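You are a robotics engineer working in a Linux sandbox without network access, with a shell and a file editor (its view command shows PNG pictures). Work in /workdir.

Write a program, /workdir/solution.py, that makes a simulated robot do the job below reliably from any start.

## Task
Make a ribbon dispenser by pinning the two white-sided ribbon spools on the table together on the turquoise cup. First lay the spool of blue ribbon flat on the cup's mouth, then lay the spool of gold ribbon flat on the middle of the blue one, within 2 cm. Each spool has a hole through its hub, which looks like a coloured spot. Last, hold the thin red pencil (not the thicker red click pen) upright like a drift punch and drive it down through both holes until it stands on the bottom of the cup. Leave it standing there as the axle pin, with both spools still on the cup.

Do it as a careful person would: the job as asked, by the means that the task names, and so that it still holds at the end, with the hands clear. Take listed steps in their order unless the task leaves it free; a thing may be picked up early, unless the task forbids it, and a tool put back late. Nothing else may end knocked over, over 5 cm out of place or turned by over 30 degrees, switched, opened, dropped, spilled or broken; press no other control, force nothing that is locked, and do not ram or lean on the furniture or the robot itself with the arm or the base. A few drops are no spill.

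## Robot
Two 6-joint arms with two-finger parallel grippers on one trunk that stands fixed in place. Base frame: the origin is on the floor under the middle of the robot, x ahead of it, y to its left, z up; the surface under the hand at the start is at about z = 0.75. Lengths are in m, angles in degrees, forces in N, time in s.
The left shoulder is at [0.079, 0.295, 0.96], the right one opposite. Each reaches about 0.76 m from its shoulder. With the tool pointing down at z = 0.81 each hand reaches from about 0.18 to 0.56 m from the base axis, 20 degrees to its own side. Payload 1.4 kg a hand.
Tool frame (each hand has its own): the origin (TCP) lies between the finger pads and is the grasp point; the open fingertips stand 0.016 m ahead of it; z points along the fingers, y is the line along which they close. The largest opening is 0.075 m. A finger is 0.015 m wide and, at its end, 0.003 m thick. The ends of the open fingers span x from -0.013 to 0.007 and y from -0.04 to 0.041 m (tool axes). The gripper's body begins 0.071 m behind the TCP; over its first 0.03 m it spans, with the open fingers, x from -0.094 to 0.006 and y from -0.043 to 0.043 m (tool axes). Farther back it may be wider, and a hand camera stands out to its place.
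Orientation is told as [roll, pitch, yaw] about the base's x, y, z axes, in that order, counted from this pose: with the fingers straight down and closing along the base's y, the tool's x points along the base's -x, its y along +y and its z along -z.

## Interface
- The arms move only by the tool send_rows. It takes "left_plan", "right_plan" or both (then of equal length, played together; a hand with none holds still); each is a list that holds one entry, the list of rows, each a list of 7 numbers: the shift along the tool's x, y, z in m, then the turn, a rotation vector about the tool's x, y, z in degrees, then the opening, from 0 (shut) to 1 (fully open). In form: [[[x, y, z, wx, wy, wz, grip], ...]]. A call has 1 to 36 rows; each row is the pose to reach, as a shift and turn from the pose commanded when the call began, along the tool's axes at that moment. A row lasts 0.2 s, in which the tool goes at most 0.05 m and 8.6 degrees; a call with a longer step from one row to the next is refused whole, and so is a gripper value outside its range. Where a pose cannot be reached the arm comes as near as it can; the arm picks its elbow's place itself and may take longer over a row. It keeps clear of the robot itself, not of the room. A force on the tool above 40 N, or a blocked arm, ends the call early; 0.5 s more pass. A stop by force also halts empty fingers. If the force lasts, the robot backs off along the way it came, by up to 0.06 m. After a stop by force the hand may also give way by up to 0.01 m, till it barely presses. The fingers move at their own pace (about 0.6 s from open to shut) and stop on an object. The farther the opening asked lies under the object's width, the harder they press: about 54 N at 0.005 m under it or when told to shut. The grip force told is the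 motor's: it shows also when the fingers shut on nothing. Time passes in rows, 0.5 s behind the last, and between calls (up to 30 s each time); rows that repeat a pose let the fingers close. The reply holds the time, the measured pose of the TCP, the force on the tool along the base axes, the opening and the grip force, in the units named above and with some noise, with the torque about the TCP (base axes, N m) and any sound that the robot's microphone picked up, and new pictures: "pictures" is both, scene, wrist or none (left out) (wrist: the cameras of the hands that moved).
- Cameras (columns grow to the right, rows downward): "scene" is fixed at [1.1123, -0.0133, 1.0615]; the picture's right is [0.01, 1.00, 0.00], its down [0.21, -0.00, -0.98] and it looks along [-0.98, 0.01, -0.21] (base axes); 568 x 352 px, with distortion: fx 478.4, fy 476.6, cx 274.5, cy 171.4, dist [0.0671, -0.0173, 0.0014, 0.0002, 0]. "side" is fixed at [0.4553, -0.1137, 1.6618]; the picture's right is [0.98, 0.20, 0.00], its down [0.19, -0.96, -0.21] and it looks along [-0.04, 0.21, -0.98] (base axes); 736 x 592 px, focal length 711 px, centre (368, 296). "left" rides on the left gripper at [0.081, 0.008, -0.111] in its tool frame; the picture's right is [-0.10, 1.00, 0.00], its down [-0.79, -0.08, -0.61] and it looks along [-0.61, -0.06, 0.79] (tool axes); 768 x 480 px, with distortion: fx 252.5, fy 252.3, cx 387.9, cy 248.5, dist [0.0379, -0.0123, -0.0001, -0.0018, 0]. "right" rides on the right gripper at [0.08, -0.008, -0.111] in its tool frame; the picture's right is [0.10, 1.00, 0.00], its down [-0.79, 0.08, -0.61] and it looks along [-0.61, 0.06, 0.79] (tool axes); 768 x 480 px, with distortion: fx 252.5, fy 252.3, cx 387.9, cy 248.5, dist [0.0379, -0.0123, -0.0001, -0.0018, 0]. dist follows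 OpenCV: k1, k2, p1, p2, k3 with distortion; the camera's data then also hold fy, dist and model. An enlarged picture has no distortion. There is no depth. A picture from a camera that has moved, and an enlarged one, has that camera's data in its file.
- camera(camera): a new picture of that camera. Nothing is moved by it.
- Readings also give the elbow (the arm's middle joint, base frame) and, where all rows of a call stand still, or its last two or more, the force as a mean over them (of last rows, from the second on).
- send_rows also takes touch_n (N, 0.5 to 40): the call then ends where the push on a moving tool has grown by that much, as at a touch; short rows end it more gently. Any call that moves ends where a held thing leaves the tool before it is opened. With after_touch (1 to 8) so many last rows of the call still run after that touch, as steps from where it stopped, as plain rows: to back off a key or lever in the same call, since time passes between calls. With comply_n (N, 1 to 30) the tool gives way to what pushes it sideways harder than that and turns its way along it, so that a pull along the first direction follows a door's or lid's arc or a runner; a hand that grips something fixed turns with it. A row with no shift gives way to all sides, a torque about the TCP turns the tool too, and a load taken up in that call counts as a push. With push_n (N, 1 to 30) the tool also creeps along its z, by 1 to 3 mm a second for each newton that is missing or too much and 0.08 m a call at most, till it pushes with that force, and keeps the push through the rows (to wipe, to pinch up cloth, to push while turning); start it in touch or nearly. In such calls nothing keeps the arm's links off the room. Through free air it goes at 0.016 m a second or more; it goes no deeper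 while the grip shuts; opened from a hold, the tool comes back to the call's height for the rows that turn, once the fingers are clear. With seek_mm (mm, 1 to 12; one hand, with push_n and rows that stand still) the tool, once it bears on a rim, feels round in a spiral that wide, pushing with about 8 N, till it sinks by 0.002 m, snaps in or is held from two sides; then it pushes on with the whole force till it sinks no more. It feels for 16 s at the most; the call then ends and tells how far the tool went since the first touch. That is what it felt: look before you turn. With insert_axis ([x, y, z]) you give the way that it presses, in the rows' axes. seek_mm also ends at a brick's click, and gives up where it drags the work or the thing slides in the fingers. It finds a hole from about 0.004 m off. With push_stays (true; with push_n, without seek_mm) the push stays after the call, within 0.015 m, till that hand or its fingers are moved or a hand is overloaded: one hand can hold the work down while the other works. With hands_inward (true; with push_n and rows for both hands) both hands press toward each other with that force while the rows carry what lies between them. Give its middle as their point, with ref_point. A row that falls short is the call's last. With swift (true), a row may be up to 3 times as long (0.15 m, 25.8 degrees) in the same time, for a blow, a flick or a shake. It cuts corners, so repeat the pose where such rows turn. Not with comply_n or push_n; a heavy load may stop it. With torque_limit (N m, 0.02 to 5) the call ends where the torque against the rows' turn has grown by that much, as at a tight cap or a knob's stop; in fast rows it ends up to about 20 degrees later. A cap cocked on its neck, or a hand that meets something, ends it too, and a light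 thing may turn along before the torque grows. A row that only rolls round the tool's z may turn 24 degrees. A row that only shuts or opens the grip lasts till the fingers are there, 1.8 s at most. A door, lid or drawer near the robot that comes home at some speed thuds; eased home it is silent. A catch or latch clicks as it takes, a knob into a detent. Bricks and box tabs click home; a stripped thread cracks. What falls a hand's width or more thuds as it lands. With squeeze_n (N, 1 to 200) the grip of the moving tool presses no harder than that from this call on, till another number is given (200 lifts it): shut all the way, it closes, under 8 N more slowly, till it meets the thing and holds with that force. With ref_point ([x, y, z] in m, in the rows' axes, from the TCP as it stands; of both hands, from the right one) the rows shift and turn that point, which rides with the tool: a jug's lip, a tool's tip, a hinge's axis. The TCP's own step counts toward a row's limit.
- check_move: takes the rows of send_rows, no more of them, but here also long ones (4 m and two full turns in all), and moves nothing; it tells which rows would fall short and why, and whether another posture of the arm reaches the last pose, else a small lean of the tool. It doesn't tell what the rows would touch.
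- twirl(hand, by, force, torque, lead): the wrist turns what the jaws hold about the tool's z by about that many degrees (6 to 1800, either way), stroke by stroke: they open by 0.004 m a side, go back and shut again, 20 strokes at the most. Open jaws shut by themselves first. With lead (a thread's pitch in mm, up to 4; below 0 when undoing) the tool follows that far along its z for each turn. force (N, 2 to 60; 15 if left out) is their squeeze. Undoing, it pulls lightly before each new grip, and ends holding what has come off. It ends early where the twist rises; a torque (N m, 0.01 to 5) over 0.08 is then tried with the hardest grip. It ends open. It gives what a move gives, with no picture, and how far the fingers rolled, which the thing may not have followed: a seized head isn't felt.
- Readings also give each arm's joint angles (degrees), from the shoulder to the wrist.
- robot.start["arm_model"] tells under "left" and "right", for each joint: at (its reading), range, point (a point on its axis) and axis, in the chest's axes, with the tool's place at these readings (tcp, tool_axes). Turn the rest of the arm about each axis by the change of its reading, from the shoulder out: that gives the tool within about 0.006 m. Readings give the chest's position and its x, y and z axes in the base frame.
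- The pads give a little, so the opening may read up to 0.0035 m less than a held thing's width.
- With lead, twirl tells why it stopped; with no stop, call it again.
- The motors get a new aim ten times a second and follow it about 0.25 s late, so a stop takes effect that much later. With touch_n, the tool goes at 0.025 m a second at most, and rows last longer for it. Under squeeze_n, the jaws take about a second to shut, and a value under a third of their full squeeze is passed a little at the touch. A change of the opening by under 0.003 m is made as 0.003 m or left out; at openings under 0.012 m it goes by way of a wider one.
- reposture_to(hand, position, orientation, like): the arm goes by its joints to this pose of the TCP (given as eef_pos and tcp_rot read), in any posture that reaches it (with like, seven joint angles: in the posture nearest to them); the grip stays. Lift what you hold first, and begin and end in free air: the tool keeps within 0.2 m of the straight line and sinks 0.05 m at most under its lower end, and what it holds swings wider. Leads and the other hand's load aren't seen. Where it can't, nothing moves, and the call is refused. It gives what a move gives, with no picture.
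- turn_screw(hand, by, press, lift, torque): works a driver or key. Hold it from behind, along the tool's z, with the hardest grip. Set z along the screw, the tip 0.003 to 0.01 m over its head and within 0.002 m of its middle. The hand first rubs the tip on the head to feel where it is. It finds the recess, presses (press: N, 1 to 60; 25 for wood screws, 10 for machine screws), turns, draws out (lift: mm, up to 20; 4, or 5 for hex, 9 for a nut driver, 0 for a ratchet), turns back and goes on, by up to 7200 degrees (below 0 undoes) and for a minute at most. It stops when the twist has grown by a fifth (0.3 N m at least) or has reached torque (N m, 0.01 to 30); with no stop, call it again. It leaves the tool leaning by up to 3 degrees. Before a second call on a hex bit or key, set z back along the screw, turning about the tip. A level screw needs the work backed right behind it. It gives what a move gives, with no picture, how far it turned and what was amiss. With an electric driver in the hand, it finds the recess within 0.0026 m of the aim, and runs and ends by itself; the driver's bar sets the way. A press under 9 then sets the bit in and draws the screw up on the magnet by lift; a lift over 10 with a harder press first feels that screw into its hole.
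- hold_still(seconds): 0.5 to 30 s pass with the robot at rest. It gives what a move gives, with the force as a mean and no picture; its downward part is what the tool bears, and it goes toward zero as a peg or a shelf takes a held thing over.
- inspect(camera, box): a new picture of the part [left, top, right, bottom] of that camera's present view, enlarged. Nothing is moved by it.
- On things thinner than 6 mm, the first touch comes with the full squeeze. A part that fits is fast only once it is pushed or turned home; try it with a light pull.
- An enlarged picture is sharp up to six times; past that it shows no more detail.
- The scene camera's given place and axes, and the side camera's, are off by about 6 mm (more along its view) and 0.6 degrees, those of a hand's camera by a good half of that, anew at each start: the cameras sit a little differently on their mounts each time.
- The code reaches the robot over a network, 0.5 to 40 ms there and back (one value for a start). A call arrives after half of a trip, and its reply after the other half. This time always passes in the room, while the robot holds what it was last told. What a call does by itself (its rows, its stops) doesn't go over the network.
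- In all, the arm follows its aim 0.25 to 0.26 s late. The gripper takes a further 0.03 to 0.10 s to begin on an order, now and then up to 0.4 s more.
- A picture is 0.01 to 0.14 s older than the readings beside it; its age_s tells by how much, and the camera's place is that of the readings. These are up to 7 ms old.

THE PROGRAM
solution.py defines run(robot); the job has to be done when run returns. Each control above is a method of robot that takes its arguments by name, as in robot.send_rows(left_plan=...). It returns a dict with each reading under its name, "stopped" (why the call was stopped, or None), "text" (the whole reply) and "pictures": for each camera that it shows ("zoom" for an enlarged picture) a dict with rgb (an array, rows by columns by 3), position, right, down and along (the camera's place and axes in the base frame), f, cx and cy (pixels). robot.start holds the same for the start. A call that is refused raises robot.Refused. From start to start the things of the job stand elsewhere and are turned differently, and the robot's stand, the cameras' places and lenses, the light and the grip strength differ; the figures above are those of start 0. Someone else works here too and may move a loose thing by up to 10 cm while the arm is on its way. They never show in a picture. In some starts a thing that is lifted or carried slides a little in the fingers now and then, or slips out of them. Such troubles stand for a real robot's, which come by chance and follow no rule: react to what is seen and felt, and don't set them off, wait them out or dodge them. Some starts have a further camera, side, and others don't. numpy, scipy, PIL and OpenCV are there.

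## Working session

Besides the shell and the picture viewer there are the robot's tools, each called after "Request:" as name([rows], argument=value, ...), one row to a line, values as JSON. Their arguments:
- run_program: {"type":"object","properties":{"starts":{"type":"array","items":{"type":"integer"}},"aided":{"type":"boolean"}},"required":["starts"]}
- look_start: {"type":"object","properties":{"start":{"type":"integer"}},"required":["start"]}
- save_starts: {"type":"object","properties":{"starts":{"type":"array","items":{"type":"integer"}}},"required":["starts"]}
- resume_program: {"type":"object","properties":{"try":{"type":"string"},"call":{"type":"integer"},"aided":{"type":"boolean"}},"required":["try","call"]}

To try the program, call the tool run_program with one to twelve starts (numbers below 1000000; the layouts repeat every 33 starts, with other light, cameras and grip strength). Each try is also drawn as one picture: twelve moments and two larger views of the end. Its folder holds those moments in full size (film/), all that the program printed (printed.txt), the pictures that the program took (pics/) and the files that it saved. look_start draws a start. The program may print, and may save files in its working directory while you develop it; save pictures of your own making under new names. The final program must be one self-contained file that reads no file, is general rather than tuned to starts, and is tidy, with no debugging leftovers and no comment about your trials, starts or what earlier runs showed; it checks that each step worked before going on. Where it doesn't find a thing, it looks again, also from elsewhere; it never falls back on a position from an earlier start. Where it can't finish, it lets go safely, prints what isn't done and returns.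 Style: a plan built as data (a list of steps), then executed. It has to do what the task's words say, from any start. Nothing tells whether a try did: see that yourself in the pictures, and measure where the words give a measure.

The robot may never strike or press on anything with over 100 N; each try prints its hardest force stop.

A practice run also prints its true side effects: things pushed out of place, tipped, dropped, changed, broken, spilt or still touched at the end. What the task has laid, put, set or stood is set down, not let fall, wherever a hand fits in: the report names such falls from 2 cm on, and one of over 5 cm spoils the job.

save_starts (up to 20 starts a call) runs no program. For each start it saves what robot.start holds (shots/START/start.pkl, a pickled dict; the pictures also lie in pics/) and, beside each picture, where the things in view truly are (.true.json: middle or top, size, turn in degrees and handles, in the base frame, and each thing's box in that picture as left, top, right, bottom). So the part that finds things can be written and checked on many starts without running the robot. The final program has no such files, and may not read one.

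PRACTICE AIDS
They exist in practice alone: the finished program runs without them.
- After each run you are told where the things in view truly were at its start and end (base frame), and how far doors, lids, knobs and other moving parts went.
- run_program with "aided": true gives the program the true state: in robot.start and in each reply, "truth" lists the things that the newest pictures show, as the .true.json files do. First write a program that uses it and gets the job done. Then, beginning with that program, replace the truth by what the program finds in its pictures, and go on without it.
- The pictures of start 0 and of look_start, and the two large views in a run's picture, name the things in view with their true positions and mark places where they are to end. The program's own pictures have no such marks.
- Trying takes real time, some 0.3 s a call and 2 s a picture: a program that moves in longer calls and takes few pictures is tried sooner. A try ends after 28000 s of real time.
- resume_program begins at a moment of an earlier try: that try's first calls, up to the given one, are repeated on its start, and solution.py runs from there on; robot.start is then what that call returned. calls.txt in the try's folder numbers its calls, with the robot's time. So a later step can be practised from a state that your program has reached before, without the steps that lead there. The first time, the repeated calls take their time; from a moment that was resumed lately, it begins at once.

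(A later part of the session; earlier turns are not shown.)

```bash
cd /workdir; ls; wc -l src/*.py; cat mk.sh; ls runs | tail -30
```

```text
dev
mk.sh
pics
runs
shots
solution.py
src
start0
view
  143 src/a_head.py
  134 src/b_view.py
  233 src/c_find.py
  206 src/d_hand.py
  201 src/e_table.py
  189 src/f_plan.py
  311 src/g_job.py
  258 src/h_steps.py
 1675 total
#!/bin/bash
cd /workdir; if [ "$1" = final ]; then cat src/*.py > solution.py; else cat src/*.py dev/dbg.py > solution.py; fi
008_start17
009_start0
009_start17
010_start0
011_start1
012_start1
013_start1
014_start0
014_start2
014_start3
014_start4
014_start5
014_start6
015_start2
016_start11
016_start2
016_start6
016_start7
016_start8
016_start9
017_start8
018_start10
018_start12
018_start13
018_start14
018_start15
018_start16
018_start17
018_start18
018_start19
```

```bash
cd /workdir; cat src/a_head.py src/b_view.py
```

```text
"""Stack two ribbon spools on a cup and pin them there with a pencil.

All poses are in the base frame, in metres and degrees. The joint readings are a few degrees off, so each
arm is calibrated from what its camera sees, and every close move is measured again in the hand's own picture.
"""
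from collections import Counter, namedtuple
from functools import partial

import cv2
import numpy as np
from scipy.ndimage import distance_transform_edt, map_coordinates
from scipy.optimize import least_squares
from scipy.spatial.transform import Rotation

# The things of the job.
NAMES = ('cup', 'blue', 'gold', 'pencil')
TABLE_Z = .756
WORK_LOW, WORK_HIGH = np.array([.2, -.45, TABLE_Z]), np.array([.8, .5, .92])
SPOOL_R, SPOOL_H, HUB_R, FLANGE = .036, .024, .0108, .0015
RIBBON_R = {'blue': .030, 'gold': .035}
CUP_R, CUP_FOOT_R, CUP_WALL, CUP_H, CUP_FLOOR = .036, .028, .002, .085, .004
PENCIL_LENGTH, PENCIL_R, PENCIL_CAP, PENCIL_PAINT = .172, .004, .023, .133

# The arms. Joint order: heading, shoulder, elbow, wrist pitch, wrist yaw, roll.
ARM_BASE = {'left': np.array([.06, .3, .96]), 'right': np.array([.06, -.3, .96])}
SHOULDER_OUT, UPPER_ARM, FOREARM, WRIST_LINK = .02, .264, np.array([.245, 0, .06]), .074
WRIST_TO_TCP = np.array([.044, 0, .1663])
JOINT_LOW = np.array([-148., -88, 22, -87, -87, -117])
JOINT_HIGH = np.array([148., 117, 174, 87, 87, 117])
FULL_OPENING = .075
BEAM_FRONT, BEAM_TOP = .17, .91
UP = np.array([0., 0., 1.])
FINGERS_DOWN = np.diag([-1., 1., -1.])


# ---------------------------------------------------------------- geometry

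def unit(v):
    return v / np.linalg.norm(v, axis=-1, keepdims=True)


def rot(axes, angles):
    matrices = Rotation.from_euler(axes, np.reshape(angles, (-1, len(axes))), degrees=True).as_matrix()
    return matrices.reshape(np.shape(angles)[:-1] + (3, 3))


def rotvec(matrix):
    return Rotation.from_matrix(matrix).as_rotvec(degrees=True)


def turned(matrix, v):
    return (matrix @ np.asarray(v)[..., None])[..., 0]


def along(heading):
    """The level unit vector of a heading."""
    angle = np.radians(heading)
    return np.stack([np.cos(angle), np.sin(angle), 0 * angle], -1)


def heading_of(v):
    return np.degrees(np.arctan2(v[..., 1], v[..., 0]))


def leaning(heading, lean):
    """Tool axes with the fingers leaning from straight down toward a heading, the camera trailing."""
    return rot('ZY', np.stack(np.broadcast_arrays(heading, -np.asarray(lean)), -1)) @ FINGERS_DOWN


def arm_joints(side, q):
    """Places of the elbow, the wrist's pitch joint and the wrist's centre, and the tool's axes."""
    heading, shoulder, elbow, pitch, yaw, roll = np.moveaxis(np.asarray(q, float), -1, 0)
    pitch = shoulder + elbow + pitch - 180

    def link(angle, v):
        return turned(rot('ZY', np.stack([heading, angle], -1)), v)

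    at_elbow = ARM_BASE[side] + SHOULDER_OUT * along(heading) + link(shoulder, [0, 0, UPPER_ARM])
    at_pitch = at_elbow + link(shoulder + elbow - 90, FOREARM)
    at_wrist = at_pitch + link(pitch, [0, 0, -WRIST_LINK])
    axes = rot('ZY', np.stack([heading, pitch], -1)) @ rot('XZ', np.stack([yaw, roll], -1)) @ FINGERS_DOWN
    return at_elbow, at_pitch, at_wrist, axes


def forward(side, q):
    _, _, wrist, axes = arm_joints(side, q)
    return wrist + axes @ WRIST_TO_TCP, axes


def inverse(side, position, axes):
    """Joint angles for one or many tool poses; NaN where out of reach."""
    wrist = position - axes @ WRIST_TO_TCP - ARM_BASE[side]
    heading = np.arctan2(wrist[..., 1], wrist[..., 0])
    cos, sin = np.cos(heading)[..., None], np.sin(heading)[..., None]
    m = axes @ FINGERS_DOWN
    out, across, up = cos * m[..., 0, :] + sin * m[..., 1, :], cos * m[..., 1, :] - sin * m[..., 0, :], m[..., 2, :]
    pitch = np.arctan2(out[..., 2], up[..., 2])
    yaw = -np.arcsin(np.clip(across[..., 2], -1, 1))
    roll = np.arctan2(across[..., 0], across[..., 1])
    x = np.hypot(wrist[..., 0], wrist[..., 1]) - SHOULDER_OUT + WRIST_LINK * np.sin(pitch)
    z = wrist[..., 2] + WRIST_LINK * np.cos(pitch)
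    forearm = np.linalg.norm(FOREARM)
    with np.errstate(invalid='ignore'):
        bend = np.arccos((x * x + z * z - UPPER_ARM ** 2 - forearm ** 2) / (2 * UPPER_ARM * forearm))
    shoulder = np.arctan2(x, z) - np.arctan2(forearm * np.sin(bend), UPPER_ARM + forearm * np.cos(bend))
    elbow = bend + np.arctan2(FOREARM[2], FOREARM[0])
    return np.degrees(np.stack([heading, shoulder, elbow, pitch + np.pi - shoulder - elbow, yaw, roll], -1))


def joint_room(q):
    """Degrees left to the nearest joint limit."""
    return np.nan_to_num(np.minimum(q - JOINT_LOW, JOINT_HIGH - q).min(-1), nan=-90.)


def frame_about(axis):
    first = unit(np.cross([.01, 1, .01], axis))
    return np.array([first, np.cross(axis, first), axis]).T


def ring(centre, radius, count=24):
    return centre + radius * along(np.linspace(0, 360, count, endpoint=False))


def angle_between(a, b):
    return np.degrees(np.arctan2(np.linalg.norm(np.cross(a, b)), a @ b))


def turn_between(a, b):
    """The shortest rotation that takes direction a to direction b."""
    return Rotation.from_rotvec(unit(np.cross(a, b) + 1e-12) * angle_between(a, b), degrees=True).as_matrix()


def level_distance(a, b):
    return np.linalg.norm((a - b)[..., :2], axis=-1)


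def polyline(corners, spacing):
    corners = np.array(corners, float)
    run = np.r_[0, np.cumsum(np.linalg.norm(np.diff(corners, axis=0), axis=1))]
    at = np.linspace(0, run[-1], int(run[-1] / spacing) + 2)
    return np.stack([np.interp(at, run, column) for column in corners.T], -1)


# ---------------------------------------------------------------- pictures

def picture_pose(picture):
    axes = np.array([picture['right'], picture['down'], picture['along']]).T
    return np.array(picture['position'], float), Rotation.from_matrix(axes).as_matrix()


class View:
    """A picture with its lens and the best known pose of its camera."""

    def __init__(self, picture, pose=None):
        self.origin, self.axes = pose or picture_pose(picture)
        self.focal = np.array([picture['f'], picture.get('fy', picture['f'])])
        self.centre = np.array([picture['cx'], picture['cy']])
        self.dist = np.array(picture.get('dist', np.zeros(5)), float)
        self.rgb = cv2.GaussianBlur(np.float32(picture['rgb']), (0, 0), .7)
        self.lab = cv2.cvtColor(self.rgb / 255, cv2.COLOR_RGB2Lab) * np.float32([1, 2, 2])
        self.size = np.array(self.rgb.shape[1::-1])
        self.usable = np.pad(np.ones(self.size[::-1] - 6, np.uint8), 3)

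    def pixels(self, points):
        local = (points - self.origin) @ self.axes
        depth = np.maximum(local[..., 2], 1e-4)
        x, y = local[..., 0] / depth, local[..., 1] / depth
        k1, k2, p1, p2, k3 = self.dist
        r = np.minimum(x * x + y * y, 4)
        gain = 1 + r * (k1 + r * (k2 + r * k3))
        bent = np.stack([x * gain + 2 * p1 * x * y + p2 * (r + 2 * x * x),
                         y * gain + 2 * p2 * x * y + p1 * (r + 2 * y * y)], -1)
        return np.clip(bent * self.focal + self.centre, -1e4, 1e4)

    def rays(self, pixels):
        matrix = np.array([[self.focal[0], 0, self.centre[0]], [0, self.focal[1], self.centre[1]], [0, 0, 1]])
        flat = cv2.undistortPoints(np.array(pixels, float).reshape(-1, 1, 2), matrix, self.dist)[:, 0]
        return unit(np.c_[flat, np.ones(len(flat))] @ self.axes.T).reshape(np.shape(pixels)[:-1] + (3,))

    def covered_by(self, points):
        hull = cv2.convexHull(np.int32(self.pixels(points)).reshape(-1, 2))
        return cv2.fillConvexPoly(np.zeros_like(self.usable), hull, 1)

    def hide(self, points):
        """Leave out the part of the picture that something in front, given by its outline, covers."""
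        self.usable[cv2.dilate(self.covered_by(points), np.ones((5, 5), np.uint8)) > 0] = 0

    def shows(self, pixels):
        column, row = np.moveaxis(np.int32(np.clip(pixels + .5, 0, self.size - 1)), -1, 0)
        return self.usable[row, column] > 0

    def scale(self, point):
        """Pixels per metre at a point."""
        return self.focal[0] / np.maximum((point - self.origin) @ self.axes[:, 2], .02)


def sample(image, pixels):
    grid = np.float32(pixels).reshape(-1, pixels.shape[-2], 2)
    values = cv2.remap(image, grid, None, cv2.INTER_LINEAR, borderMode=cv2.BORDER_REPLICATE)
    return values.reshape(pixels.shape[:-1] + image.shape[2:])


def colour_steps(view, pixels, normals, reach, clear):
    """Where the strongest colour steps lie along each normal, and how clear they are, from 0 to 1."""
    places = np.arange(-reach - 2, reach + 2.01, .5)
    lines = pixels[:, None] + places[:, None] * normals[:, None]
    aside = normals[:, None, ::-1] * [1.5, -1.5]
    profile = np.mean([sample(view.lab, lines + shift) for shift in (-aside, 0, aside)], 0)
    step = np.linalg.norm(profile[:, 4:] - profile[:, :-4], axis=2) * view.shows(lines[:, 2:-2])
    before, middle, after = step[:, :-2], step[:, 1:-1], step[:, 2:]
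    peaks = middle * (middle >= after) * (middle > before)
    places = places[3:-3] + .25 * np.clip((before - after) / np.minimum(before - 2 * middle + after, -1e-6), -1, 1)
    best = np.argsort(-peaks, axis=1)[:, :7]
    peaks = np.take_along_axis(peaks, best, 1)
    return np.take_along_axis(places, best, 1).T, (peaks ** 2 / (peaks ** 2 + clear ** 2)).T


def align(view, points, tangents, pivot, motions, clear=3.5):
    """The small rigid motion that lays a shape's edges onto the colour steps of a picture.

    Each row of `motions` is a likely shift and turn about the pivot; their best mix is bred from random ones.
    Returns the shift, the rotation, and how well each visible edge point agrees.
    """
    inside = view.shows(view.pixels(points))
    if inside.mean() < .25:
        return np.zeros(3), np.eye(3), np.zeros(1)
    points, tangents = points[inside], tangents[inside]
    pixels = view.pixels(points)
    normals = unit(view.pixels(points + 1e-4 * tangents) - pixels + 1e-9)[:, ::-1] * [1, -1]
    nudged = points + .01 * (motions[:, None, :3] + np.cross(np.radians(motions[:, None, 3:]), points - pivot))
    rates = 100 * np.sum((view.pixels(nudged) - pixels) * normals, 2)
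    reach = np.clip(np.ceil(2.2 * np.linalg.norm(rates, axis=0).max()), 4, 90)
    places, clearness = np.float32(colour_steps(view, pixels, normals, reach, clear))

    def agreement(mixes, width):
        miss = (np.float32(mixes @ rates)[:, None] - places) / np.float32(width)
        return (clearness / (1 + miss * miss)).max(1)

    random = np.random.default_rng(0)
    mixes = random.normal(size=(400, len(motions)))
    for _ in range(14):
        spread = np.std(mixes @ rates, axis=0).mean()
        score = agreement(mixes, max(.7, .2 * spread)).mean(1) - .002 * (mixes ** 2).sum(1)
        best = mixes[np.argsort(-score)[:30]]
        if spread < .12:
            break
        parents = best[random.integers([[15], [30], [30]], size=(3, 190))]
        mixes = np.r_[best[:10], parents[0] + .6 * (parents[1] - parents[2])]
    mix = best[:5].mean(0)
    motion = mix @ motions
    return (motion[:3], Rotation.from_rotvec(motion[3:], degrees=True).as_matrix(),
            agreement(mix[None], max(1, .0003 * view.scale(pivot)))[0])


def find_mount(picture, mount):
    """How clearly the open fingers show, and the hand camera's pose in the tool frame according to them."""
    outlines = [[(.004, .0375, .016), (-.004, .0375, .016), (-.0075, .0375, .0135), (-.0153, .0375, .005),
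                 (-.0192, .0375, .0006), (-.0283, .0375, -.0145), (-.034, .0375, -.0235)],
                [(.006, .0401, .014), (.006, .0444, -.0105), (.006, .0455, -.0135), (.006, .059, -.046)]]
    edges = [polyline(outline, .001) * [1, side, 1] for side in (-1, 1) for outline in outlines]
    points, tangents = np.concatenate(edges), np.concatenate([unit(np.gradient(edge, axis=0)) for edge in edges])
    view = View(picture, mount)
    for share in (1, .4):
        motions = share * np.diag([.003, .003, .003, .35, .35, .35])
        shift, turn, agreeing = align(view, points, tangents, view.origin, motions, clear=10)
        view.origin, view.axes = view.origin - turn.T @ shift, turn.T @ view.axes
    return min(half.mean() for half in np.array_split(agreeing, 2)), (view.origin, view.axes)


def box_around(view, points, most=4):
    """The part of a picture, in its own proportions, that holds some points with a margin."""
    pixels = np.clip(view.pixels(points), 0, view.size)
    share = np.clip(((pixels.max(0) - pixels.min(0) + 36) / view.size).max(), 1 / most, 1)
    corner = np.clip((pixels.max(0) + pixels.min(0) - share * view.size) / 2, 0, (1 - share) * view.size)
    return [int(value) for value in np.r_[corner, corner + share * view.size]]
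```

```bash
cd /workdir; cat src/c_find.py
```

```text
# ---------------------------------------------------------------- finding things

# `at` is the middle of the top, or the pencil's eraser end; `axis` points up, or toward the pencil's tip.
Thing = namedtuple('Thing', 'at axis quality', defaults=[1.])
# A turned body: edge rings and wall ends as (depth, radius), and flat rings that block the view as (depth, in, out).
Body = namedtuple('Body', 'rings wall covers')
GOOD_FIT = .62


def spool_body(ribbon):
    low = SPOOL_H - FLANGE
    rings = [(0, SPOOL_R), (FLANGE, SPOOL_R), (low, ribbon), (low, SPOOL_R), (SPOOL_H, SPOOL_R),
             (0, HUB_R), (FLANGE, HUB_R)]
    covers = [(0, HUB_R, SPOOL_R), (FLANGE, HUB_R, SPOOL_R), (low, 0, SPOOL_R)]
    covers += [(depth, 0, ribbon) for depth in np.linspace(2 * FLANGE, low - FLANGE, 8)]
    return Body(rings, [(FLANGE, ribbon), (low, ribbon)], covers)


def cup_body():
    covers = [(share * CUP_H, 0, CUP_R + share * (CUP_FOOT_R - CUP_R)) for share in np.linspace(.02, .98, 25)]
    wall = [(0, CUP_R), (CUP_H, CUP_FOOT_R)]
    return Body(wall + [(0, CUP_R - CUP_WALL)], wall, covers)


BODIES = {'blue': spool_body(RIBBON_R['blue']), 'gold': spool_body(RIBBON_R['gold']), 'cup': cup_body()}


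def outline(name, thing):
    """Points whose convex hull is the thing."""
    frame = frame_about(thing.axis)
    if name == 'pencil':
        rings = [ring(0, PENCIL_R, 6), ring(PENCIL_LENGTH * UP, PENCIL_R, 6)]
    else:
        rings = [ring(-depth * UP, radius) for depth, radius in BODIES[name].rings]
    return thing.at + np.concatenate(rings) @ frame.T


def body_edges(body, top, axis, eye):
    """Points on those edges of a body that can be seen from the eye, and the edges' directions there."""
    frame = frame_about(axis)
    eye = (eye - top) @ frame
    points, tangents = [], []
    for depth, radius in body.rings:
        angles = np.linspace(0, 360, int(1800 * radius) + 16, endpoint=False)
        points.append(radius * along(angles) - depth * UP)
        tangents.append(along(angles + 90))
    (high, high_radius), (low, low_radius) = body.wall
    grazing = (high_radius - (eye[2] + high) * (low_radius - high_radius) / (low - high)) / np.hypot(*eye[:2])
    for sense in (-1, 1) if grazing < 1 else ():
        out = along(heading_of(eye) + sense * np.degrees(np.arccos(grazing)))
        side = np.linspace(high_radius * out - high * UP, low_radius * out - low * UP, int(600 * (low - high)))
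        points.append(side)
        tangents.append(unit(np.gradient(side, axis=0)))
    points, tangents = np.concatenate(points), np.concatenate(tangents)
    depth, inner, outer = np.array(body.covers).T
    share = (-depth - points[:, 2:]) / (eye[2] - points[:, 2:] + 1e-9)
    crossing = np.linalg.norm(points[:, None, :2] + share[..., None] * (eye - points)[:, None, :2], axis=2)
    seen = ~((share > 1e-4) & (share < 1) & (crossing > inner) & (crossing < outer - 5e-5)).any(1)
    return top + points[seen] @ frame.T, tangents[seen] @ frame.T


def fit_body(view, body, guess, aside=.005, deep=.005, tilt=2.):
    """Refine a spool's or cup's pose; the guess may be off by so much across and along the line of sight."""
    top, axis = guess.at, guess.axis
    for share in (1, .3):
        motions = np.zeros((5, 6))
        motions[:3, :3] = (frame_about(unit(top - view.origin)) * [aside, aside, deep]).T
        motions[3:, 3:] = frame_about(axis).T[:2] * tilt
        shift, turn, agreeing = align(view, *body_edges(body, top, axis, view.origin), top, share * motions)
        top, axis = top + shift, turn @ axis
    return Thing(top, axis, agreeing.mean())


def hub_spots(view):
    """Blue or gold ovals in white surroundings, as (colour, middle pixel, outline pixels)."""
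    spots, colour, darkest = [], view.rgb + 4, view.rgb.min(2)
    for level in (20, 30, 42, 55, 70, 90, 110, 135, 155, 175, 195):
        for contour in cv2.findContours(np.uint8(darkest < level), cv2.RETR_LIST, cv2.CHAIN_APPROX_NONE)[0]:
            moments = cv2.moments(contour) if 10 < len(contour) < 500 else {'m00': 0}
            area = moments['m00']
            if area < 10:
                continue
            middle = np.array([moments['m10'], moments['m01']]) / area
            sizes, axes = np.linalg.eigh([[moments['mu20'], moments['mu11']], [moments['mu11'], moments['mu02']]])
            radii = 2 * np.sqrt(np.maximum(sizes, 0) / area)
            if area < .96 * np.pi * radii.prod() or radii[0] < .15 * radii[1]:
                continue
            oval = (ring(0, 1)[:, :2] * (radii + .5)) @ axes.T
            core = np.median(sample(colour, middle + .5 * oval), 0)
            face = sample(colour, middle + np.concatenate([size * oval for size in (1.6, 2, 2.4)]))
            white = np.median(face, 0)
            shade = np.log(face / white)
            even = np.mean((np.ptp(shade, axis=1) < .15) & (np.abs(shade.mean(1)) < .4))
            if even < .6 or white.min() < 45 or np.ptp(np.log(white)) > .45:
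                continue
            red, green, blue = np.log(core / white)
            is_blue = blue - red > .1 and red < -.15 and green - red < .8 * (blue - red)
            is_gold = green - blue > .2 and red - green < .3 and red > -1.1
            if is_blue or is_gold:
                off_middle = abs(np.log(2 * level / (core.min() + white.min())))
                spots.append((off_middle, 'blue' if is_blue else 'gold', middle, middle + oval))
    spots = [spot[1:] for spot in sorted(spots, key=lambda spot: spot[0])]
    return [spot for i, spot in enumerate(spots) if all(np.linalg.norm(spot[1] - s[1]) > 4 for s in spots[:i])]


def find_spools(view):
    found = {}
    for name, middle, oval in hub_spots(view):
        ray = view.rays(middle)
        distance = HUB_R / np.arccos(view.rays(oval) @ ray).max()
        if distance < .8:
            spool = fit_body(view, BODIES[name], Thing(view.origin + distance * ray, UP), .0015, .06 * distance, 3)
            if spool.quality > (found[name].quality if name in found else .5) and within_work(spool.at):
                found[name] = spool
    return found


def within_work(point):
    return np.all((point > WORK_LOW - .03) & (point < WORK_HIGH + .03))


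def table_grid(spacing, height=TABLE_Z):
    xs, ys = (np.arange(low, high, spacing) for low, high in zip(WORK_LOW[:2], WORK_HIGH[:2]))
    return np.stack(np.broadcast_arrays(xs[:, None], ys, height), -1)


def mat_colour(view):
    """The colour of the pale mat that the things stand on."""
    pixels = view.pixels(table_grid(.01).reshape(-1, 3))
    colours = sample(view.rgb, pixels[view.shows(pixels)]) + 4 if view.shows(pixels).any() else np.full((1, 3), 128.)
    pale = colours[colours.min(1) >= .8 * min(np.quantile(colours.min(1), .8), 200)]
    return np.median(pale[pale.max(1) <= max(245, np.quantile(pale.max(1), .2))], 0)


def find_cup(view):
    """The cup: a plain turquoise body, fitted from where its shape best covers that colour."""
    red, green, blue = np.moveaxis(np.log((view.rgb + 4) / mat_colour(view)), -1, 0)
    turquoise = np.float32((green - red > np.where(green < -.5, .03, .1)) & (np.abs(blue - green + .05) < .25))
    pattern = np.abs(green - cv2.blur(green, (7, 7)))
    spots = table_grid(.008).reshape(-1, 3)
    pixels = view.pixels(spots + CUP_H / 2 * UP)
    spots = spots[view.shows(pixels) & (sample(turquoise, pixels) > .5)]
    if not len(spots):
        return {}

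    def covering(levels, margin):
        points = [ring(share * CUP_H * UP, CUP_FOOT_R + share * (CUP_R - CUP_FOOT_R) + margin, 12) for share in levels]
        return sample(turquoise, view.pixels(spots[:, None] + np.concatenate(points))).mean(1)

    score = covering([.1, .4, .7, .95], -.004) - .5 * covering([-.15, .5, 1.15], .025)
    for _ in range(3):
        best = score.argmax()
        if score[best] < .35:
            break
        score[np.linalg.norm(spots - spots[best], axis=1) < .06] = 0
        cup = fit_body(view, BODIES['cup'], Thing(spots[best] + CUP_H * UP, UP), .005, .012, 2.5)
        inside = cv2.erode(view.covered_by(outline('cup', cup)) & view.usable, np.ones((5, 5), np.uint8)) > 0
        if (cup.quality > .58 and view.shows(view.pixels(outline('cup', cup))).mean() > .5 and inside.any()
                and np.quantile(pattern[inside], .7) < .055 and np.median((green - red)[inside]) > .11):
            return {'cup': cup}
    return {}


def red_stripes(view, plane, shortest=.03):
    """Thin straight red stripes on a plane, given as a grid of points 1 mm apart: (end, end, width) of each."""
    pixels = view.pixels(plane)
    red, green, blue = np.moveaxis(np.log(sample(view.rgb, pixels) + 8), -1, 0)
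    redness = np.float32(np.maximum(red - green - np.abs(green - blue), 0) * view.shows(pixels))
    ridge = cv2.morphologyEx(redness, cv2.MORPH_TOPHAT, np.ones((21, 21), np.uint8))
    strong = (ridge > .16) & (ridge > .4 * cv2.dilate(ridge, np.ones((13, 13), np.uint8)))
    _, labels, stats, _ = cv2.connectedComponentsWithStats(cv2.dilate(np.uint8(strong), np.ones((3, 3), np.uint8)))
    stripes = []
    for label in 1 + np.flatnonzero(stats[1:, cv2.CC_STAT_AREA] > 5000 * shortest):
        member = (labels == label) & strong
        points = plane[member]
        line = cv2.fitLine(np.float32(points * 1000), cv2.DIST_HUBER, 0, .01, .01)[:, 0]
        direction, middle = np.float64(line[:3]), line[3:] / 1000.
        run = (points - middle) @ direction
        low, high = np.quantile(run, [.005, .995])
        stray = np.linalg.norm(points - middle - run[:, None] * direction, axis=1)
        if high - low > shortest and np.quantile(stray, .9) < .007 and np.median(ridge[member]) > .25:
            stripes.append((middle + low * direction, middle + high * direction, 1e-6 * len(points) / (high - low)))
    return stripes


def find_pencil(view):
    """The lying pencil: a thin red shaft of the right length, with a grey ferrule at one end and wood at the other."""
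    for first, second, width in red_stripes(view, table_grid(.001, TABLE_Z + PENCIL_R)):
        length, axis, middle = np.linalg.norm(second - first), unit(second - first), (first + second) / 2
        slant = np.linalg.norm(np.cross(unit(middle - view.origin), axis)) / abs(unit(middle - view.origin)[2])
        if abs(length / PENCIL_PAINT - 1) > .12 or not .004 < width < (.008 + 1.2 / view.scale(middle)) * slant:
            continue
        beyond = np.linspace(.003, .008, 6)[:, None] * axis
        ends = np.log(np.median(sample(view.rgb, view.pixels(np.array([first - beyond, second + beyond]))), 1) + 8)
        warmer = (ends[1, 0] - ends[1, 2]) - (ends[0, 0] - ends[0, 2])
        if abs(warmer) > .15:
            axis = axis * np.sign(warmer)
            return {'pencil': Thing(middle - (PENCIL_PAINT / 2 + PENCIL_CAP) * axis, axis)}
    return {}


def plane_grid(origin, first, first_range, second, second_range):
    firsts, seconds = np.arange(*first_range, .001), np.arange(*second_range, .001)
    return origin + firsts[:, None, None] * first + seconds[:, None] * second


def refine_pencil(view, pencil):
    """The lying pencil from a close view that may show only part of its shaft; None if it is not about there."""
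    plane = plane_grid(pencil.at, pencil.axis, (-.02, .19), np.cross(UP, pencil.axis), (-.03, .03))
    for ends in red_stripes(view, plane):
        first, second = sorted(ends[:2], key=lambda end: end @ pencil.axis)
        axis = unit(second - first)
        if angle_between(axis, pencil.axis) < 12:
            run = (pencil.at - first) @ axis
            return Thing(first + axis * (-PENCIL_CAP if abs(run + PENCIL_CAP) < .012 else run), axis)
    return None


def upright_shaft(view, hub, shortest):
    """The lower and upper end of the red shaft over a hub, on the upright plane there that faces the camera."""
    plane = plane_grid(hub, unit(np.cross(UP, hub - view.origin)), (-.05, .05), UP, (-.015, .16))
    shafts = [sorted(ends[:2], key=lambda end: end[2]) for ends in red_stripes(view, plane, shortest)]
    shafts = [(low, high) for low, high in shafts if angle_between(high - low, UP) < 30]
    return max(shafts, key=lambda ends: ends[1][2] - ends[0][2] - level_distance(ends[0], hub), default=None)


def find_standing_pencil(view, hub):
    shaft = upright_shaft(view, hub, .01)
    if shaft is None or np.linalg.norm(shaft[0] - hub) > .02:
        return {}
    return {'pencil': Thing(shaft[1] + PENCIL_CAP * UP, -UP)}
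```

```bash
cd /workdir; cat src/d_hand.py src/e_table.py
```

```text
# ---------------------------------------------------------------- one hand

class Setback(Exception):
    """A step did not work out; the table has to be looked at again."""


class Replan(Exception):
    """Things are not as a move was planned for, and nothing has been touched yet."""


def finger_outline(opening):
    """Points along the edges of the two fingers, in the tool frame."""
    edges = [[(.006, 0, -.06), (.006, 0, .016), (-.005, 0, .016), (-.02, 0, 0), (-.034, 0, -.0235), (-.094, 0, -.06)],
             [(.006, .003, .016), (.006, .007, -.0105), (.006, .022, -.046), (.006, .03, -.06), (-.044, .03, -.065),
              (-.094, .012, -.065)]]
    finger = np.concatenate([polyline(edge, .014) for edge in edges]) + [0, opening / 2, 0]
    return np.array([finger, finger * [1, -1, 1]])


def hand_balls(opening, load):
    """Balls (x, y, z, radius) in the tool frame: those that have to come close to the table, and the others."""
    def balls(points, radius):
        return np.c_[points, np.full(len(points), radius)]

    low = [balls(finger, .002) for finger in finger_outline(opening)]
    if load and load.name == 'pencil':
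        low.append(balls(load.held.at + np.linspace(0, PENCIL_LENGTH, 12)[:, None] * load.held.axis, PENCIL_R))
    elif load:
        middles = ring(-SPOOL_H / 2 * UP, SPOOL_R - .012, 10) @ frame_about(load.held.axis).T
        low.append(balls(load.held.at + middles, .014))
    rail = polyline([(-.08, .03, -.086), (-.008, .03, -.086), (-.008, -.03, -.086), (-.08, -.03, -.086)], .02)
    others = [balls(rail, .019), balls(polyline([(-.044, 0, -.11), (-.044, 0, -.166)], .03), .034),
              balls(polyline([(0, 0, -.125), (.07, 0, -.12)], .02), .008),
              balls([(.087, -.008, -.119), (.087, .008, -.119)], .018)]
    return np.concatenate(low), np.concatenate(others)


class Hand:
    """Moves one arm against its joint friction and takes pictures with its camera."""

    FRICTION = np.array([.2, .6, .55, .3, .3, .35])
    NOT_WORTH_MOVING = np.array([.05, .08, .1, .13, .15, .25])

    def __init__(self, robot, side):
        self.robot, self.side = robot, side
        self.reply = robot.start
        self.offset = np.zeros(6)
        self.aim = self.read_joints()
        self.sag, self.friction = np.zeros(6), self.FRICTION
        self.opening = FULL_OPENING
        self.load = None
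        self.way_out = []
        position, axes = self.read_pose()
        origin, camera_axes = picture_pose(robot.start['pictures'][side])
        self.stated_mount = self.mount = (axes.T @ (origin - position), axes.T @ camera_axes)
        self.mount_quality = .5
        self.check_mount(robot.start['pictures'][side])

    def read_pose(self):
        return (np.array(self.reply[self.side + '_eef_pos']),
                rot('xyz', self.reply[self.side + '_tcp_rot']) @ FINGERS_DOWN)

    def read_joints(self):
        return inverse(self.side, *self.read_pose())

    def pose(self, q=None):
        return forward(self.side, (self.read_joints() if q is None else q) + self.offset)

    def solve(self, position, axes):
        return inverse(self.side, position, axes) - self.offset

    def gap(self):
        return self.reply[self.side + '_finger_gap']

    def balls(self, q, opening, load):
        """Centres and radii of balls that cover the hand, its load and the forearm, and which of them are low."""
        low, others = hand_balls(opening, load)
        local = np.r_[low, others]
        elbow, pitch, wrist, axes = arm_joints(self.side, q + self.offset)
        centres = wrist[..., None, :] + (local[:, :3] + WRIST_TO_TCP) @ np.swapaxes(axes, -1, -2)
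        arm = np.concatenate([np.linspace(wrist, pitch, 3, axis=-2), np.linspace(pitch, elbow, 6, axis=-2)], -2)
        radii = np.r_[local[:, 3], np.full(9, .042)]
        return np.concatenate([centres, arm], -2), radii, np.arange(len(radii)) < len(low)

    def between(self, start, goal, step):
        """Joint angles from start to goal, no more than a row apart."""
        positions, axes = forward(self.side, np.linspace(start, goal, 9))
        shift = np.linalg.norm(np.diff(positions, axis=0), axis=1).max()
        turn = np.linalg.norm(rotvec(axes[1:] @ axes[:-1].transpose(0, 2, 1)), axis=1).max()
        count = int(8 * max(shift / step, turn / min(7.5, 300 * step))) + 1
        return np.linspace(start, goal, count + 1)[1:]

    def send(self, waypoints, step=.03, **options):
        """Command a path of joint angles."""
        path = np.concatenate([self.between(a, b, step) for a, b in zip([self.aim, *waypoints], waypoints)])
        for first in range(0, len(path), 36):
            part = path[first:first + 36]
            origin, frame = forward(self.side, self.aim)
            positions, axes = forward(self.side, part)
            rows = np.c_[(positions - origin) @ frame, rotvec(frame.T @ axes),
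                         np.full(len(part), self.opening / FULL_OPENING)]
            self.reply = self.robot.send_rows(**{self.side + '_plan': [rows.tolist()]}, **options)
            self.aim = part[-1]
            if self.reply['stopped'] or 'out of reach' in self.reply['text']:
                self.aim = self.read_joints() + self.sag
                raise Setback(self.reply['stopped'] or f'the {self.side} hand fell short')

    def follow(self, waypoints, step=.03, in_free_air=True):
        """Move through waypoints, leading each joint by the lag that it has shown."""
        start = self.read_joints()
        path, lead = [], self.aim - start
        for a, b in zip([start, *waypoints], waypoints):
            sense = np.sign(b - a) * (np.abs(b - a) > self.NOT_WORTH_MOVING)
            lead = self.sag + sense * self.friction
            path += [a + lead + .1 * (b - a), b + lead]
        rest = path[-1:] * (3 if step > .015 else 1)
        self.send(np.clip(path + rest, JOINT_LOW, JOINT_HIGH), step)
        if in_free_air:
            now = self.read_joints()
            if np.linalg.norm(self.pose(now)[0] - self.pose(waypoints[-1])[0]) > .03:
                raise Setback(f'the {self.side} hand is held back')
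            stuck = (len(waypoints) == 1) & (np.abs(now - start) < .05)
            short = np.abs(sense) * np.where(stuck, .2 * sense, np.clip(waypoints[-1] - now, -.6, .6))
            self.sag = self.sag + .3 * short
            self.friction = np.clip(self.friction + .3 * sense * short, .2 * self.FRICTION, 2.5 * self.FRICTION)

    def straight(self, position, axes):
        """Waypoints along the straight line to a near pose."""
        start = self.pose()[0]
        count = int(np.linalg.norm(position - start) / .035) + 1
        waypoints = self.solve(np.linspace(start, position, count + 1)[1:], np.tile(axes, (count, 1, 1)))
        if joint_room(waypoints).min() < 0:
            raise Setback(f'the {self.side} hand cannot reach there')
        return list(waypoints)

    def settle(self, position, axes, within=.001, step=.01, tries=5):
        """Go straight to a near pose and correct until the readings agree with it."""
        for _ in range(tries):
            self.follow(self.straight(position, axes), step)
            reached, reached_axes = self.pose()
            if max(np.linalg.norm(reached - position), np.linalg.norm(rotvec(axes.T @ reached_axes)) / 600) < within:
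                break

    def back_off(self):
        """Follow the way out of the last close work, as far as the joints allow."""
        while self.way_out:
            position, axes = self.way_out.pop(0)
            places = np.linspace(self.pose()[0], position, 9)[1:]
            reachable = np.logical_and.accumulate(joint_room(self.solve(places, np.tile(axes, (8, 1, 1)))) > .5)
            if reachable.any():
                self.settle(places[reachable][-1], axes, within=.004, tries=2)

    def nudge(self, position, axes):
        """Go to a near pose where the hand may touch something; returns how far above it the hand stayed."""
        self.follow(self.straight(position, axes), .005, in_free_air=False)
        return self.pose()[0][2] - position[2]

    def touch_down(self, position, axes, beyond=.01):
        """Come down onto something expected at a pose, until it bears the hand; returns whether it was felt."""
        self.settle(position + .005 * UP, axes, .0015)
        return any(self.nudge(position - depth * UP, axes) > .0022 for depth in np.arange(0, beyond, .002))

    def grip(self, opening, **options):
        self.opening = opening
        self.send([self.aim] * 7, **options)

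    def camera_pose(self, q=None):
        position, axes = self.pose(q)
        return position + axes @ self.mount[0], axes @ self.mount[1]

    def take(self, around=None):
        """A picture, enlarged about some points if given, and the joint readings that go with it."""
        if around is None:
            picture = self.robot.camera(camera=self.side)['pictures'][self.side]
        else:
            lens = View(self.robot.start['pictures'][self.side], self.camera_pose())
            picture = self.robot.inspect(camera=self.side, box=box_around(lens, around))['pictures']['zoom']
        origin, axes = picture_pose(picture)
        axes = axes @ self.stated_mount[1].T
        return picture, inverse(self.side, origin - axes @ self.stated_mount[0], axes)

    def view(self, around=None):
        """What the camera shows beside the gripper, and the joint readings that go with it."""
        picture, q = self.take(around)
        if around is None and self.opening == FULL_OPENING:
            self.check_mount(picture)
        view, (position, axes) = View(picture, self.camera_pose(q)), self.pose(q)
        rail = np.array([(x, y, -.066) for x in (-.4, .006) for y in (-.07, .07)])
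        for part in [*finger_outline(self.gap() - .003), rail]:
            view.hide(position + part @ axes.T)
        return view, q

    def check_mount(self, picture):
        quality, mount = find_mount(picture, self.stated_mount)
        if quality > self.mount_quality:
            self.mount_quality, self.mount = quality, mount

    def in_world(self, thing):
        position, axes = self.pose()
        return Thing(position + axes @ thing.at, axes @ thing.axis, thing.quality)

    def in_tool(self, thing):
        position, axes = self.pose()
        return Thing((thing.at - position) @ axes, thing.axis @ axes, thing.quality)


# ---------------------------------------------------------------- what is known about the table

# A spool or the cup standing at a known height, in a hand camera's frame; `mark` stays while it is not moved.
Sighting = namedtuple('Sighting', 'side q mark at axis height coarseness')
LEVELS = {'cup': TABLE_Z + np.array([CUP_H]),
          'blue': TABLE_Z + np.array([SPOOL_H, CUP_H + SPOOL_H]),
          'gold': TABLE_Z + np.array([SPOOL_H, CUP_H + 2 * SPOOL_H])}
JOINT_DOUBT = np.array([.7, .7, .7, 2.5, 3, 3])
VOXEL, LOW_CLUTTER = .01, .075


def distance_to(name, thing, points):
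    """Distance from points to the pencil, or to the upright column that holds a spool or the cup."""
    if name == 'pencil':
        run = np.clip((points - thing.at) @ thing.axis, 0, PENCIL_LENGTH)
        return np.linalg.norm(points - thing.at - run[..., None] * thing.axis, axis=-1) - PENCIL_R
    middle = thing.at - SPOOL_H / 2 * thing.axis
    beside = level_distance(points, middle) - SPOOL_R
    above = points[..., 2] - outline(name, thing)[:, 2].max()
    return np.hypot(np.maximum(beside, 0), np.maximum(above, 0)) + np.minimum(np.maximum(beside, above), 0)


def piled_with(things, name):
    """The names of the others in the same pile as a spool or the cup."""
    return [other for other in LEVELS if other != name and other in things and name in things and name in LEVELS
            and level_distance(things[other].at, things[name].at) < 1.6 * SPOOL_R
            and abs(things[other].at[2] - things[name].at[2]) > .008]


def under(things, name):
    return [other for other in piled_with(things, name) if things[other].at[2] < things[name].at[2]]


def nearest_level(name, thing):
    return LEVELS[name][np.abs(LEVELS[name] - thing.at[2]).argmin()]


def blobs(mask):
    count, labels = cv2.connectedComponents(mask)
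    return [labels == label for label in range(1, count)]


def filled(blob):
    """A blob filled up to its convex outline."""
    return cv2.fillConvexPoly(np.zeros(blob.shape, np.uint8), cv2.convexHull(cv2.findNonZero(np.uint8(blob))), 1)


class Table:
    """Where the things and the clutter are, and the sightings that calibrate the arms."""

    def __init__(self, hands):
        self.hands = hands
        self.things = {}
        self.sightings = []
        self.times_moved, self.failed_grips = Counter(), Counter()
        self.voxels = np.stack([table_grid(VOXEL, height) for height in np.arange(TABLE_Z, 1.02, VOXEL)], 2)
        self.to_clutter = np.ones(self.voxels.shape[:3])
        self.mat = np.zeros(self.voxels.shape[:2], np.uint8)

    def forget(self, name):
        self.things.pop(name, None)
        self.times_moved[name] += 1

    def update(self, found):
        """Take in where things were seen; the unseen rest of a pile goes along with what is still on or under it."""
        for name, thing in found.items():
            for other in set(piled_with(self.things, name)) - set(found):
                shift = thing.at - self.things[name].at
                if abs(shift[2]) < .02:
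                    self.things[other] = self.things[other]._replace(at=self.things[other].at + shift)
            self.things[name] = thing

    def slack(self, hand):
        """A factor on all tolerances while an arm is barely calibrated."""
        return 1 if sum(sighting.side == hand.side for sighting in self.sightings) >= 4 else 3

    def in_order(self, hand, name, thing):
        """Whether a spool or the cup was seen upright and at one of its usual heights."""
        return (abs(nearest_level(name, thing) - thing.at[2]) < .012 * self.slack(hand)
                and angle_between(thing.axis, UP) < 4 * self.slack(hand))

    def note(self, hand, q, view, found):
        """Take in spools and cups seen by a hand's camera, and calibrate the arms with them."""
        local = {name: thing._replace(at=(thing.at - view.origin) @ view.axes, axis=thing.axis @ view.axes)
                 for name, thing in found.items()}
        sightings = []
        for name, thing in found.items():
            if name in self.things and level_distance(thing.at, self.things[name].at) > .025 * self.slack(hand):
                for moved in [name, *piled_with(self.things, name)]:
                    self.times_moved[moved] += 1
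            if self.in_order(hand, name, thing) and thing.quality > GOOD_FIT:
                sightings.append(Sighting(hand.side, q, (name, self.times_moved[name]), local[name].at,
                                          local[name].axis, nearest_level(name, thing), 1 / view.scale(thing.at)))
        self.sightings += sightings
        self.calibrate()
        view.origin, view.axes = hand.camera_pose(q)
        self.update({name: thing._replace(at=view.origin + view.axes @ thing.at, axis=view.axes @ thing.axis)
                     for name, thing in local.items()})

    def calibrate(self):
        """Find the joint offsets with which all sightings stand upright, at their height and in one place.

        The offsets change with the posture, so the sightings from near an arm's latest one count most.
        """
        if not self.sightings:
            return
        sides, q, marks, at, axis, height, coarseness = zip(*self.sightings)
        latest = dict(zip(sides, q))
        away = np.linalg.norm(np.subtract(q, [latest[side] for side in sides]), axis=1)
        q, at, axis, height, coarseness = map(np.array, (q, at, axis, height, coarseness))
        same = np.array([[a == b for a in marks] for b in marks])
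        doubt = np.linalg.norm([np.full(len(q), .001), 2.5 * coarseness, .00006 * away], axis=0)[:, None]
        sharing = same / doubt.T ** 2
        sharing /= sharing.sum(1, keepdims=True)

        def misses(offsets):
            tops, ups = np.zeros_like(at), np.zeros_like(at)
            for hand, offset in zip(self.hands, offsets.reshape(-1, 6)):
                own = np.array(sides) == hand.side
                if own.any():
                    positions, axes = forward(hand.side, q[own] + offset)
                    tops[own] = positions + turned(axes, hand.mount[0] + at[own] @ hand.mount[1].T)
                    ups[own] = turned(axes, axis[own] @ hand.mount[1].T)
            places = np.c_[sharing @ tops[:, :2], height]
            return np.r_[((tops - places) / doubt).ravel(), (np.degrees(ups[:, :2]) / (300 * doubt)).ravel(),
                         (offsets.reshape(-1, 6) / JOINT_DOUBT).ravel()]

        start = np.concatenate([hand.offset for hand in self.hands])
        offsets = least_squares(misses, start, loss='soft_l1', f_scale=1.5, xtol=1e-3).x
        for hand, offset in zip(self.hands, offsets.reshape(-1, 6)):
            hand.offset = offset

    def map_clutter(self, views):
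        """Map the pale mat, and as clutter whatever looks neither like it nor like the table from most sides.

        Each view comes with how far off its camera may be.
        """
        free, taken = np.zeros((2, *self.voxels.shape[:3]), int)
        pale = np.zeros(self.mat.shape)
        for view, doubt in views:
            red, green, blue = np.moveaxis(np.log((view.rgb + 4) / mat_colour(view)), -1, 0)
            like_mat = (green > -.65) & (np.abs(red - blue) < .22)
            like_wood = (red > -1.1) & (red - blue > .3)
            if 'cup' in self.things:
                view.hide(outline('cup', self.things['cup']) + ring(0, doubt, 6)[:, None])
            odd = np.uint8(~like_mat & ~like_wood) & view.usable
            _, labels, stats, _ = cv2.connectedComponentsWithStats(odd)
            odd &= stats[labels, cv2.CC_STAT_AREA] > 150
            pixels, margin = view.pixels(self.voxels), doubt * view.scale(self.voxels)
            to_odd, to_hidden = (sample(cv2.distanceTransform(mask, cv2.DIST_L2, 3), pixels)
                                 for mask in (1 - odd, view.usable))
            free += np.minimum(to_odd, to_hidden) > margin
            taken += view.shows(pixels) & (to_odd <= margin)
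            pale += view.shows(pixels[:, :, 0]) * (sample(np.float32(like_mat), pixels[:, :, 0]) - .5)
        patches = blobs(cv2.morphologyEx(np.uint8(pale > .7), cv2.MORPH_OPEN, np.ones((3, 3), np.uint8)))
        self.mat = filled(max(patches, key=np.sum)) if patches else self.mat
        solid = (taken >= 3) & (4 * free <= taken)
        solid[:self.mat.any(1).argmax() + 2] = False
        layers = np.arange(solid.shape[2])
        heights = (layers * (solid & (np.cumsum(~solid & (layers > 2), 2) < 3))).max(2)
        for blob in blobs(np.uint8(heights * VOXEL > LOW_CLUTTER)):
            if blob.sum() > 25:
                block = (filled(blob)[..., None] > 0) & (layers <= np.quantile(heights[blob], .8))
                self.to_clutter = np.minimum(self.to_clutter, (distance_transform_edt(~block) - .5) * VOXEL)

    def on_mat(self, points):
        cells = np.moveaxis((points - self.voxels[0, 0, 0])[..., :2] / VOXEL, -1, 0)
        return map_coordinates(self.mat, cells, order=0) > 0

    def room_at(self, points, ignore=()):
        """Distance from points to the nearest clutter or thing."""
        cells = np.moveaxis((points - self.voxels[0, 0, 0]) / VOXEL, -1, 0)
        room = map_coordinates(self.to_clutter, cells, order=1, mode='nearest')
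        room += np.linalg.norm(points - np.clip(points, self.voxels[0, 0, 0], self.voxels[-1, -1, -1]), axis=-1)
        for name, thing in self.things.items():
            if name not in ignore:
                room = np.minimum(room, distance_to(name, thing, points))
        return room

    def shown(self, view, name, thing):
        """The share of its edges that a view should show of a spool or the cup at this place."""
        points = body_edges(BODIES[name], thing.at, thing.axis, view.origin)[0][::4]
        in_front = self.room_at(np.linspace(points, view.origin, 30)[1:], [name, *piled_with(self.things, name)]) < 0
        return np.mean(view.shows(view.pixels(points)) & ~in_front.any(0))

    def clearance(self, hand, q, opening, load=None, ignore=(), near_table=False):
        """How far a hand at these joint angles, with its load, stays from everything but the other arm."""
        centres, radii, low = hand.balls(q, opening, load)
        height = centres[..., 2] - TABLE_Z + .05 * (low & near_table)
        to_beam = np.maximum(centres[..., 0] - BEAM_FRONT, centres[..., 2] - BEAM_TOP)
        return (np.min([self.room_at(centres, ignore), height, to_beam], 0) - radii).min(-1)

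    def between_arms(self, hand, q):
        """How far a hand at these joint angles stays from the other arm as that stands."""
        other, = (each for each in self.hands if each is not hand)
        theirs, their_radii, _ = other.balls(other.read_joints(), other.gap(), other.load)
        centres, radii, _ = hand.balls(q, hand.gap(), hand.load)
        apart = np.linalg.norm(centres[..., ::2, None, :] - theirs[::2], axis=-1)
        return (apart - radii[::2, None] - their_radii[::2]).min((-1, -2))
```

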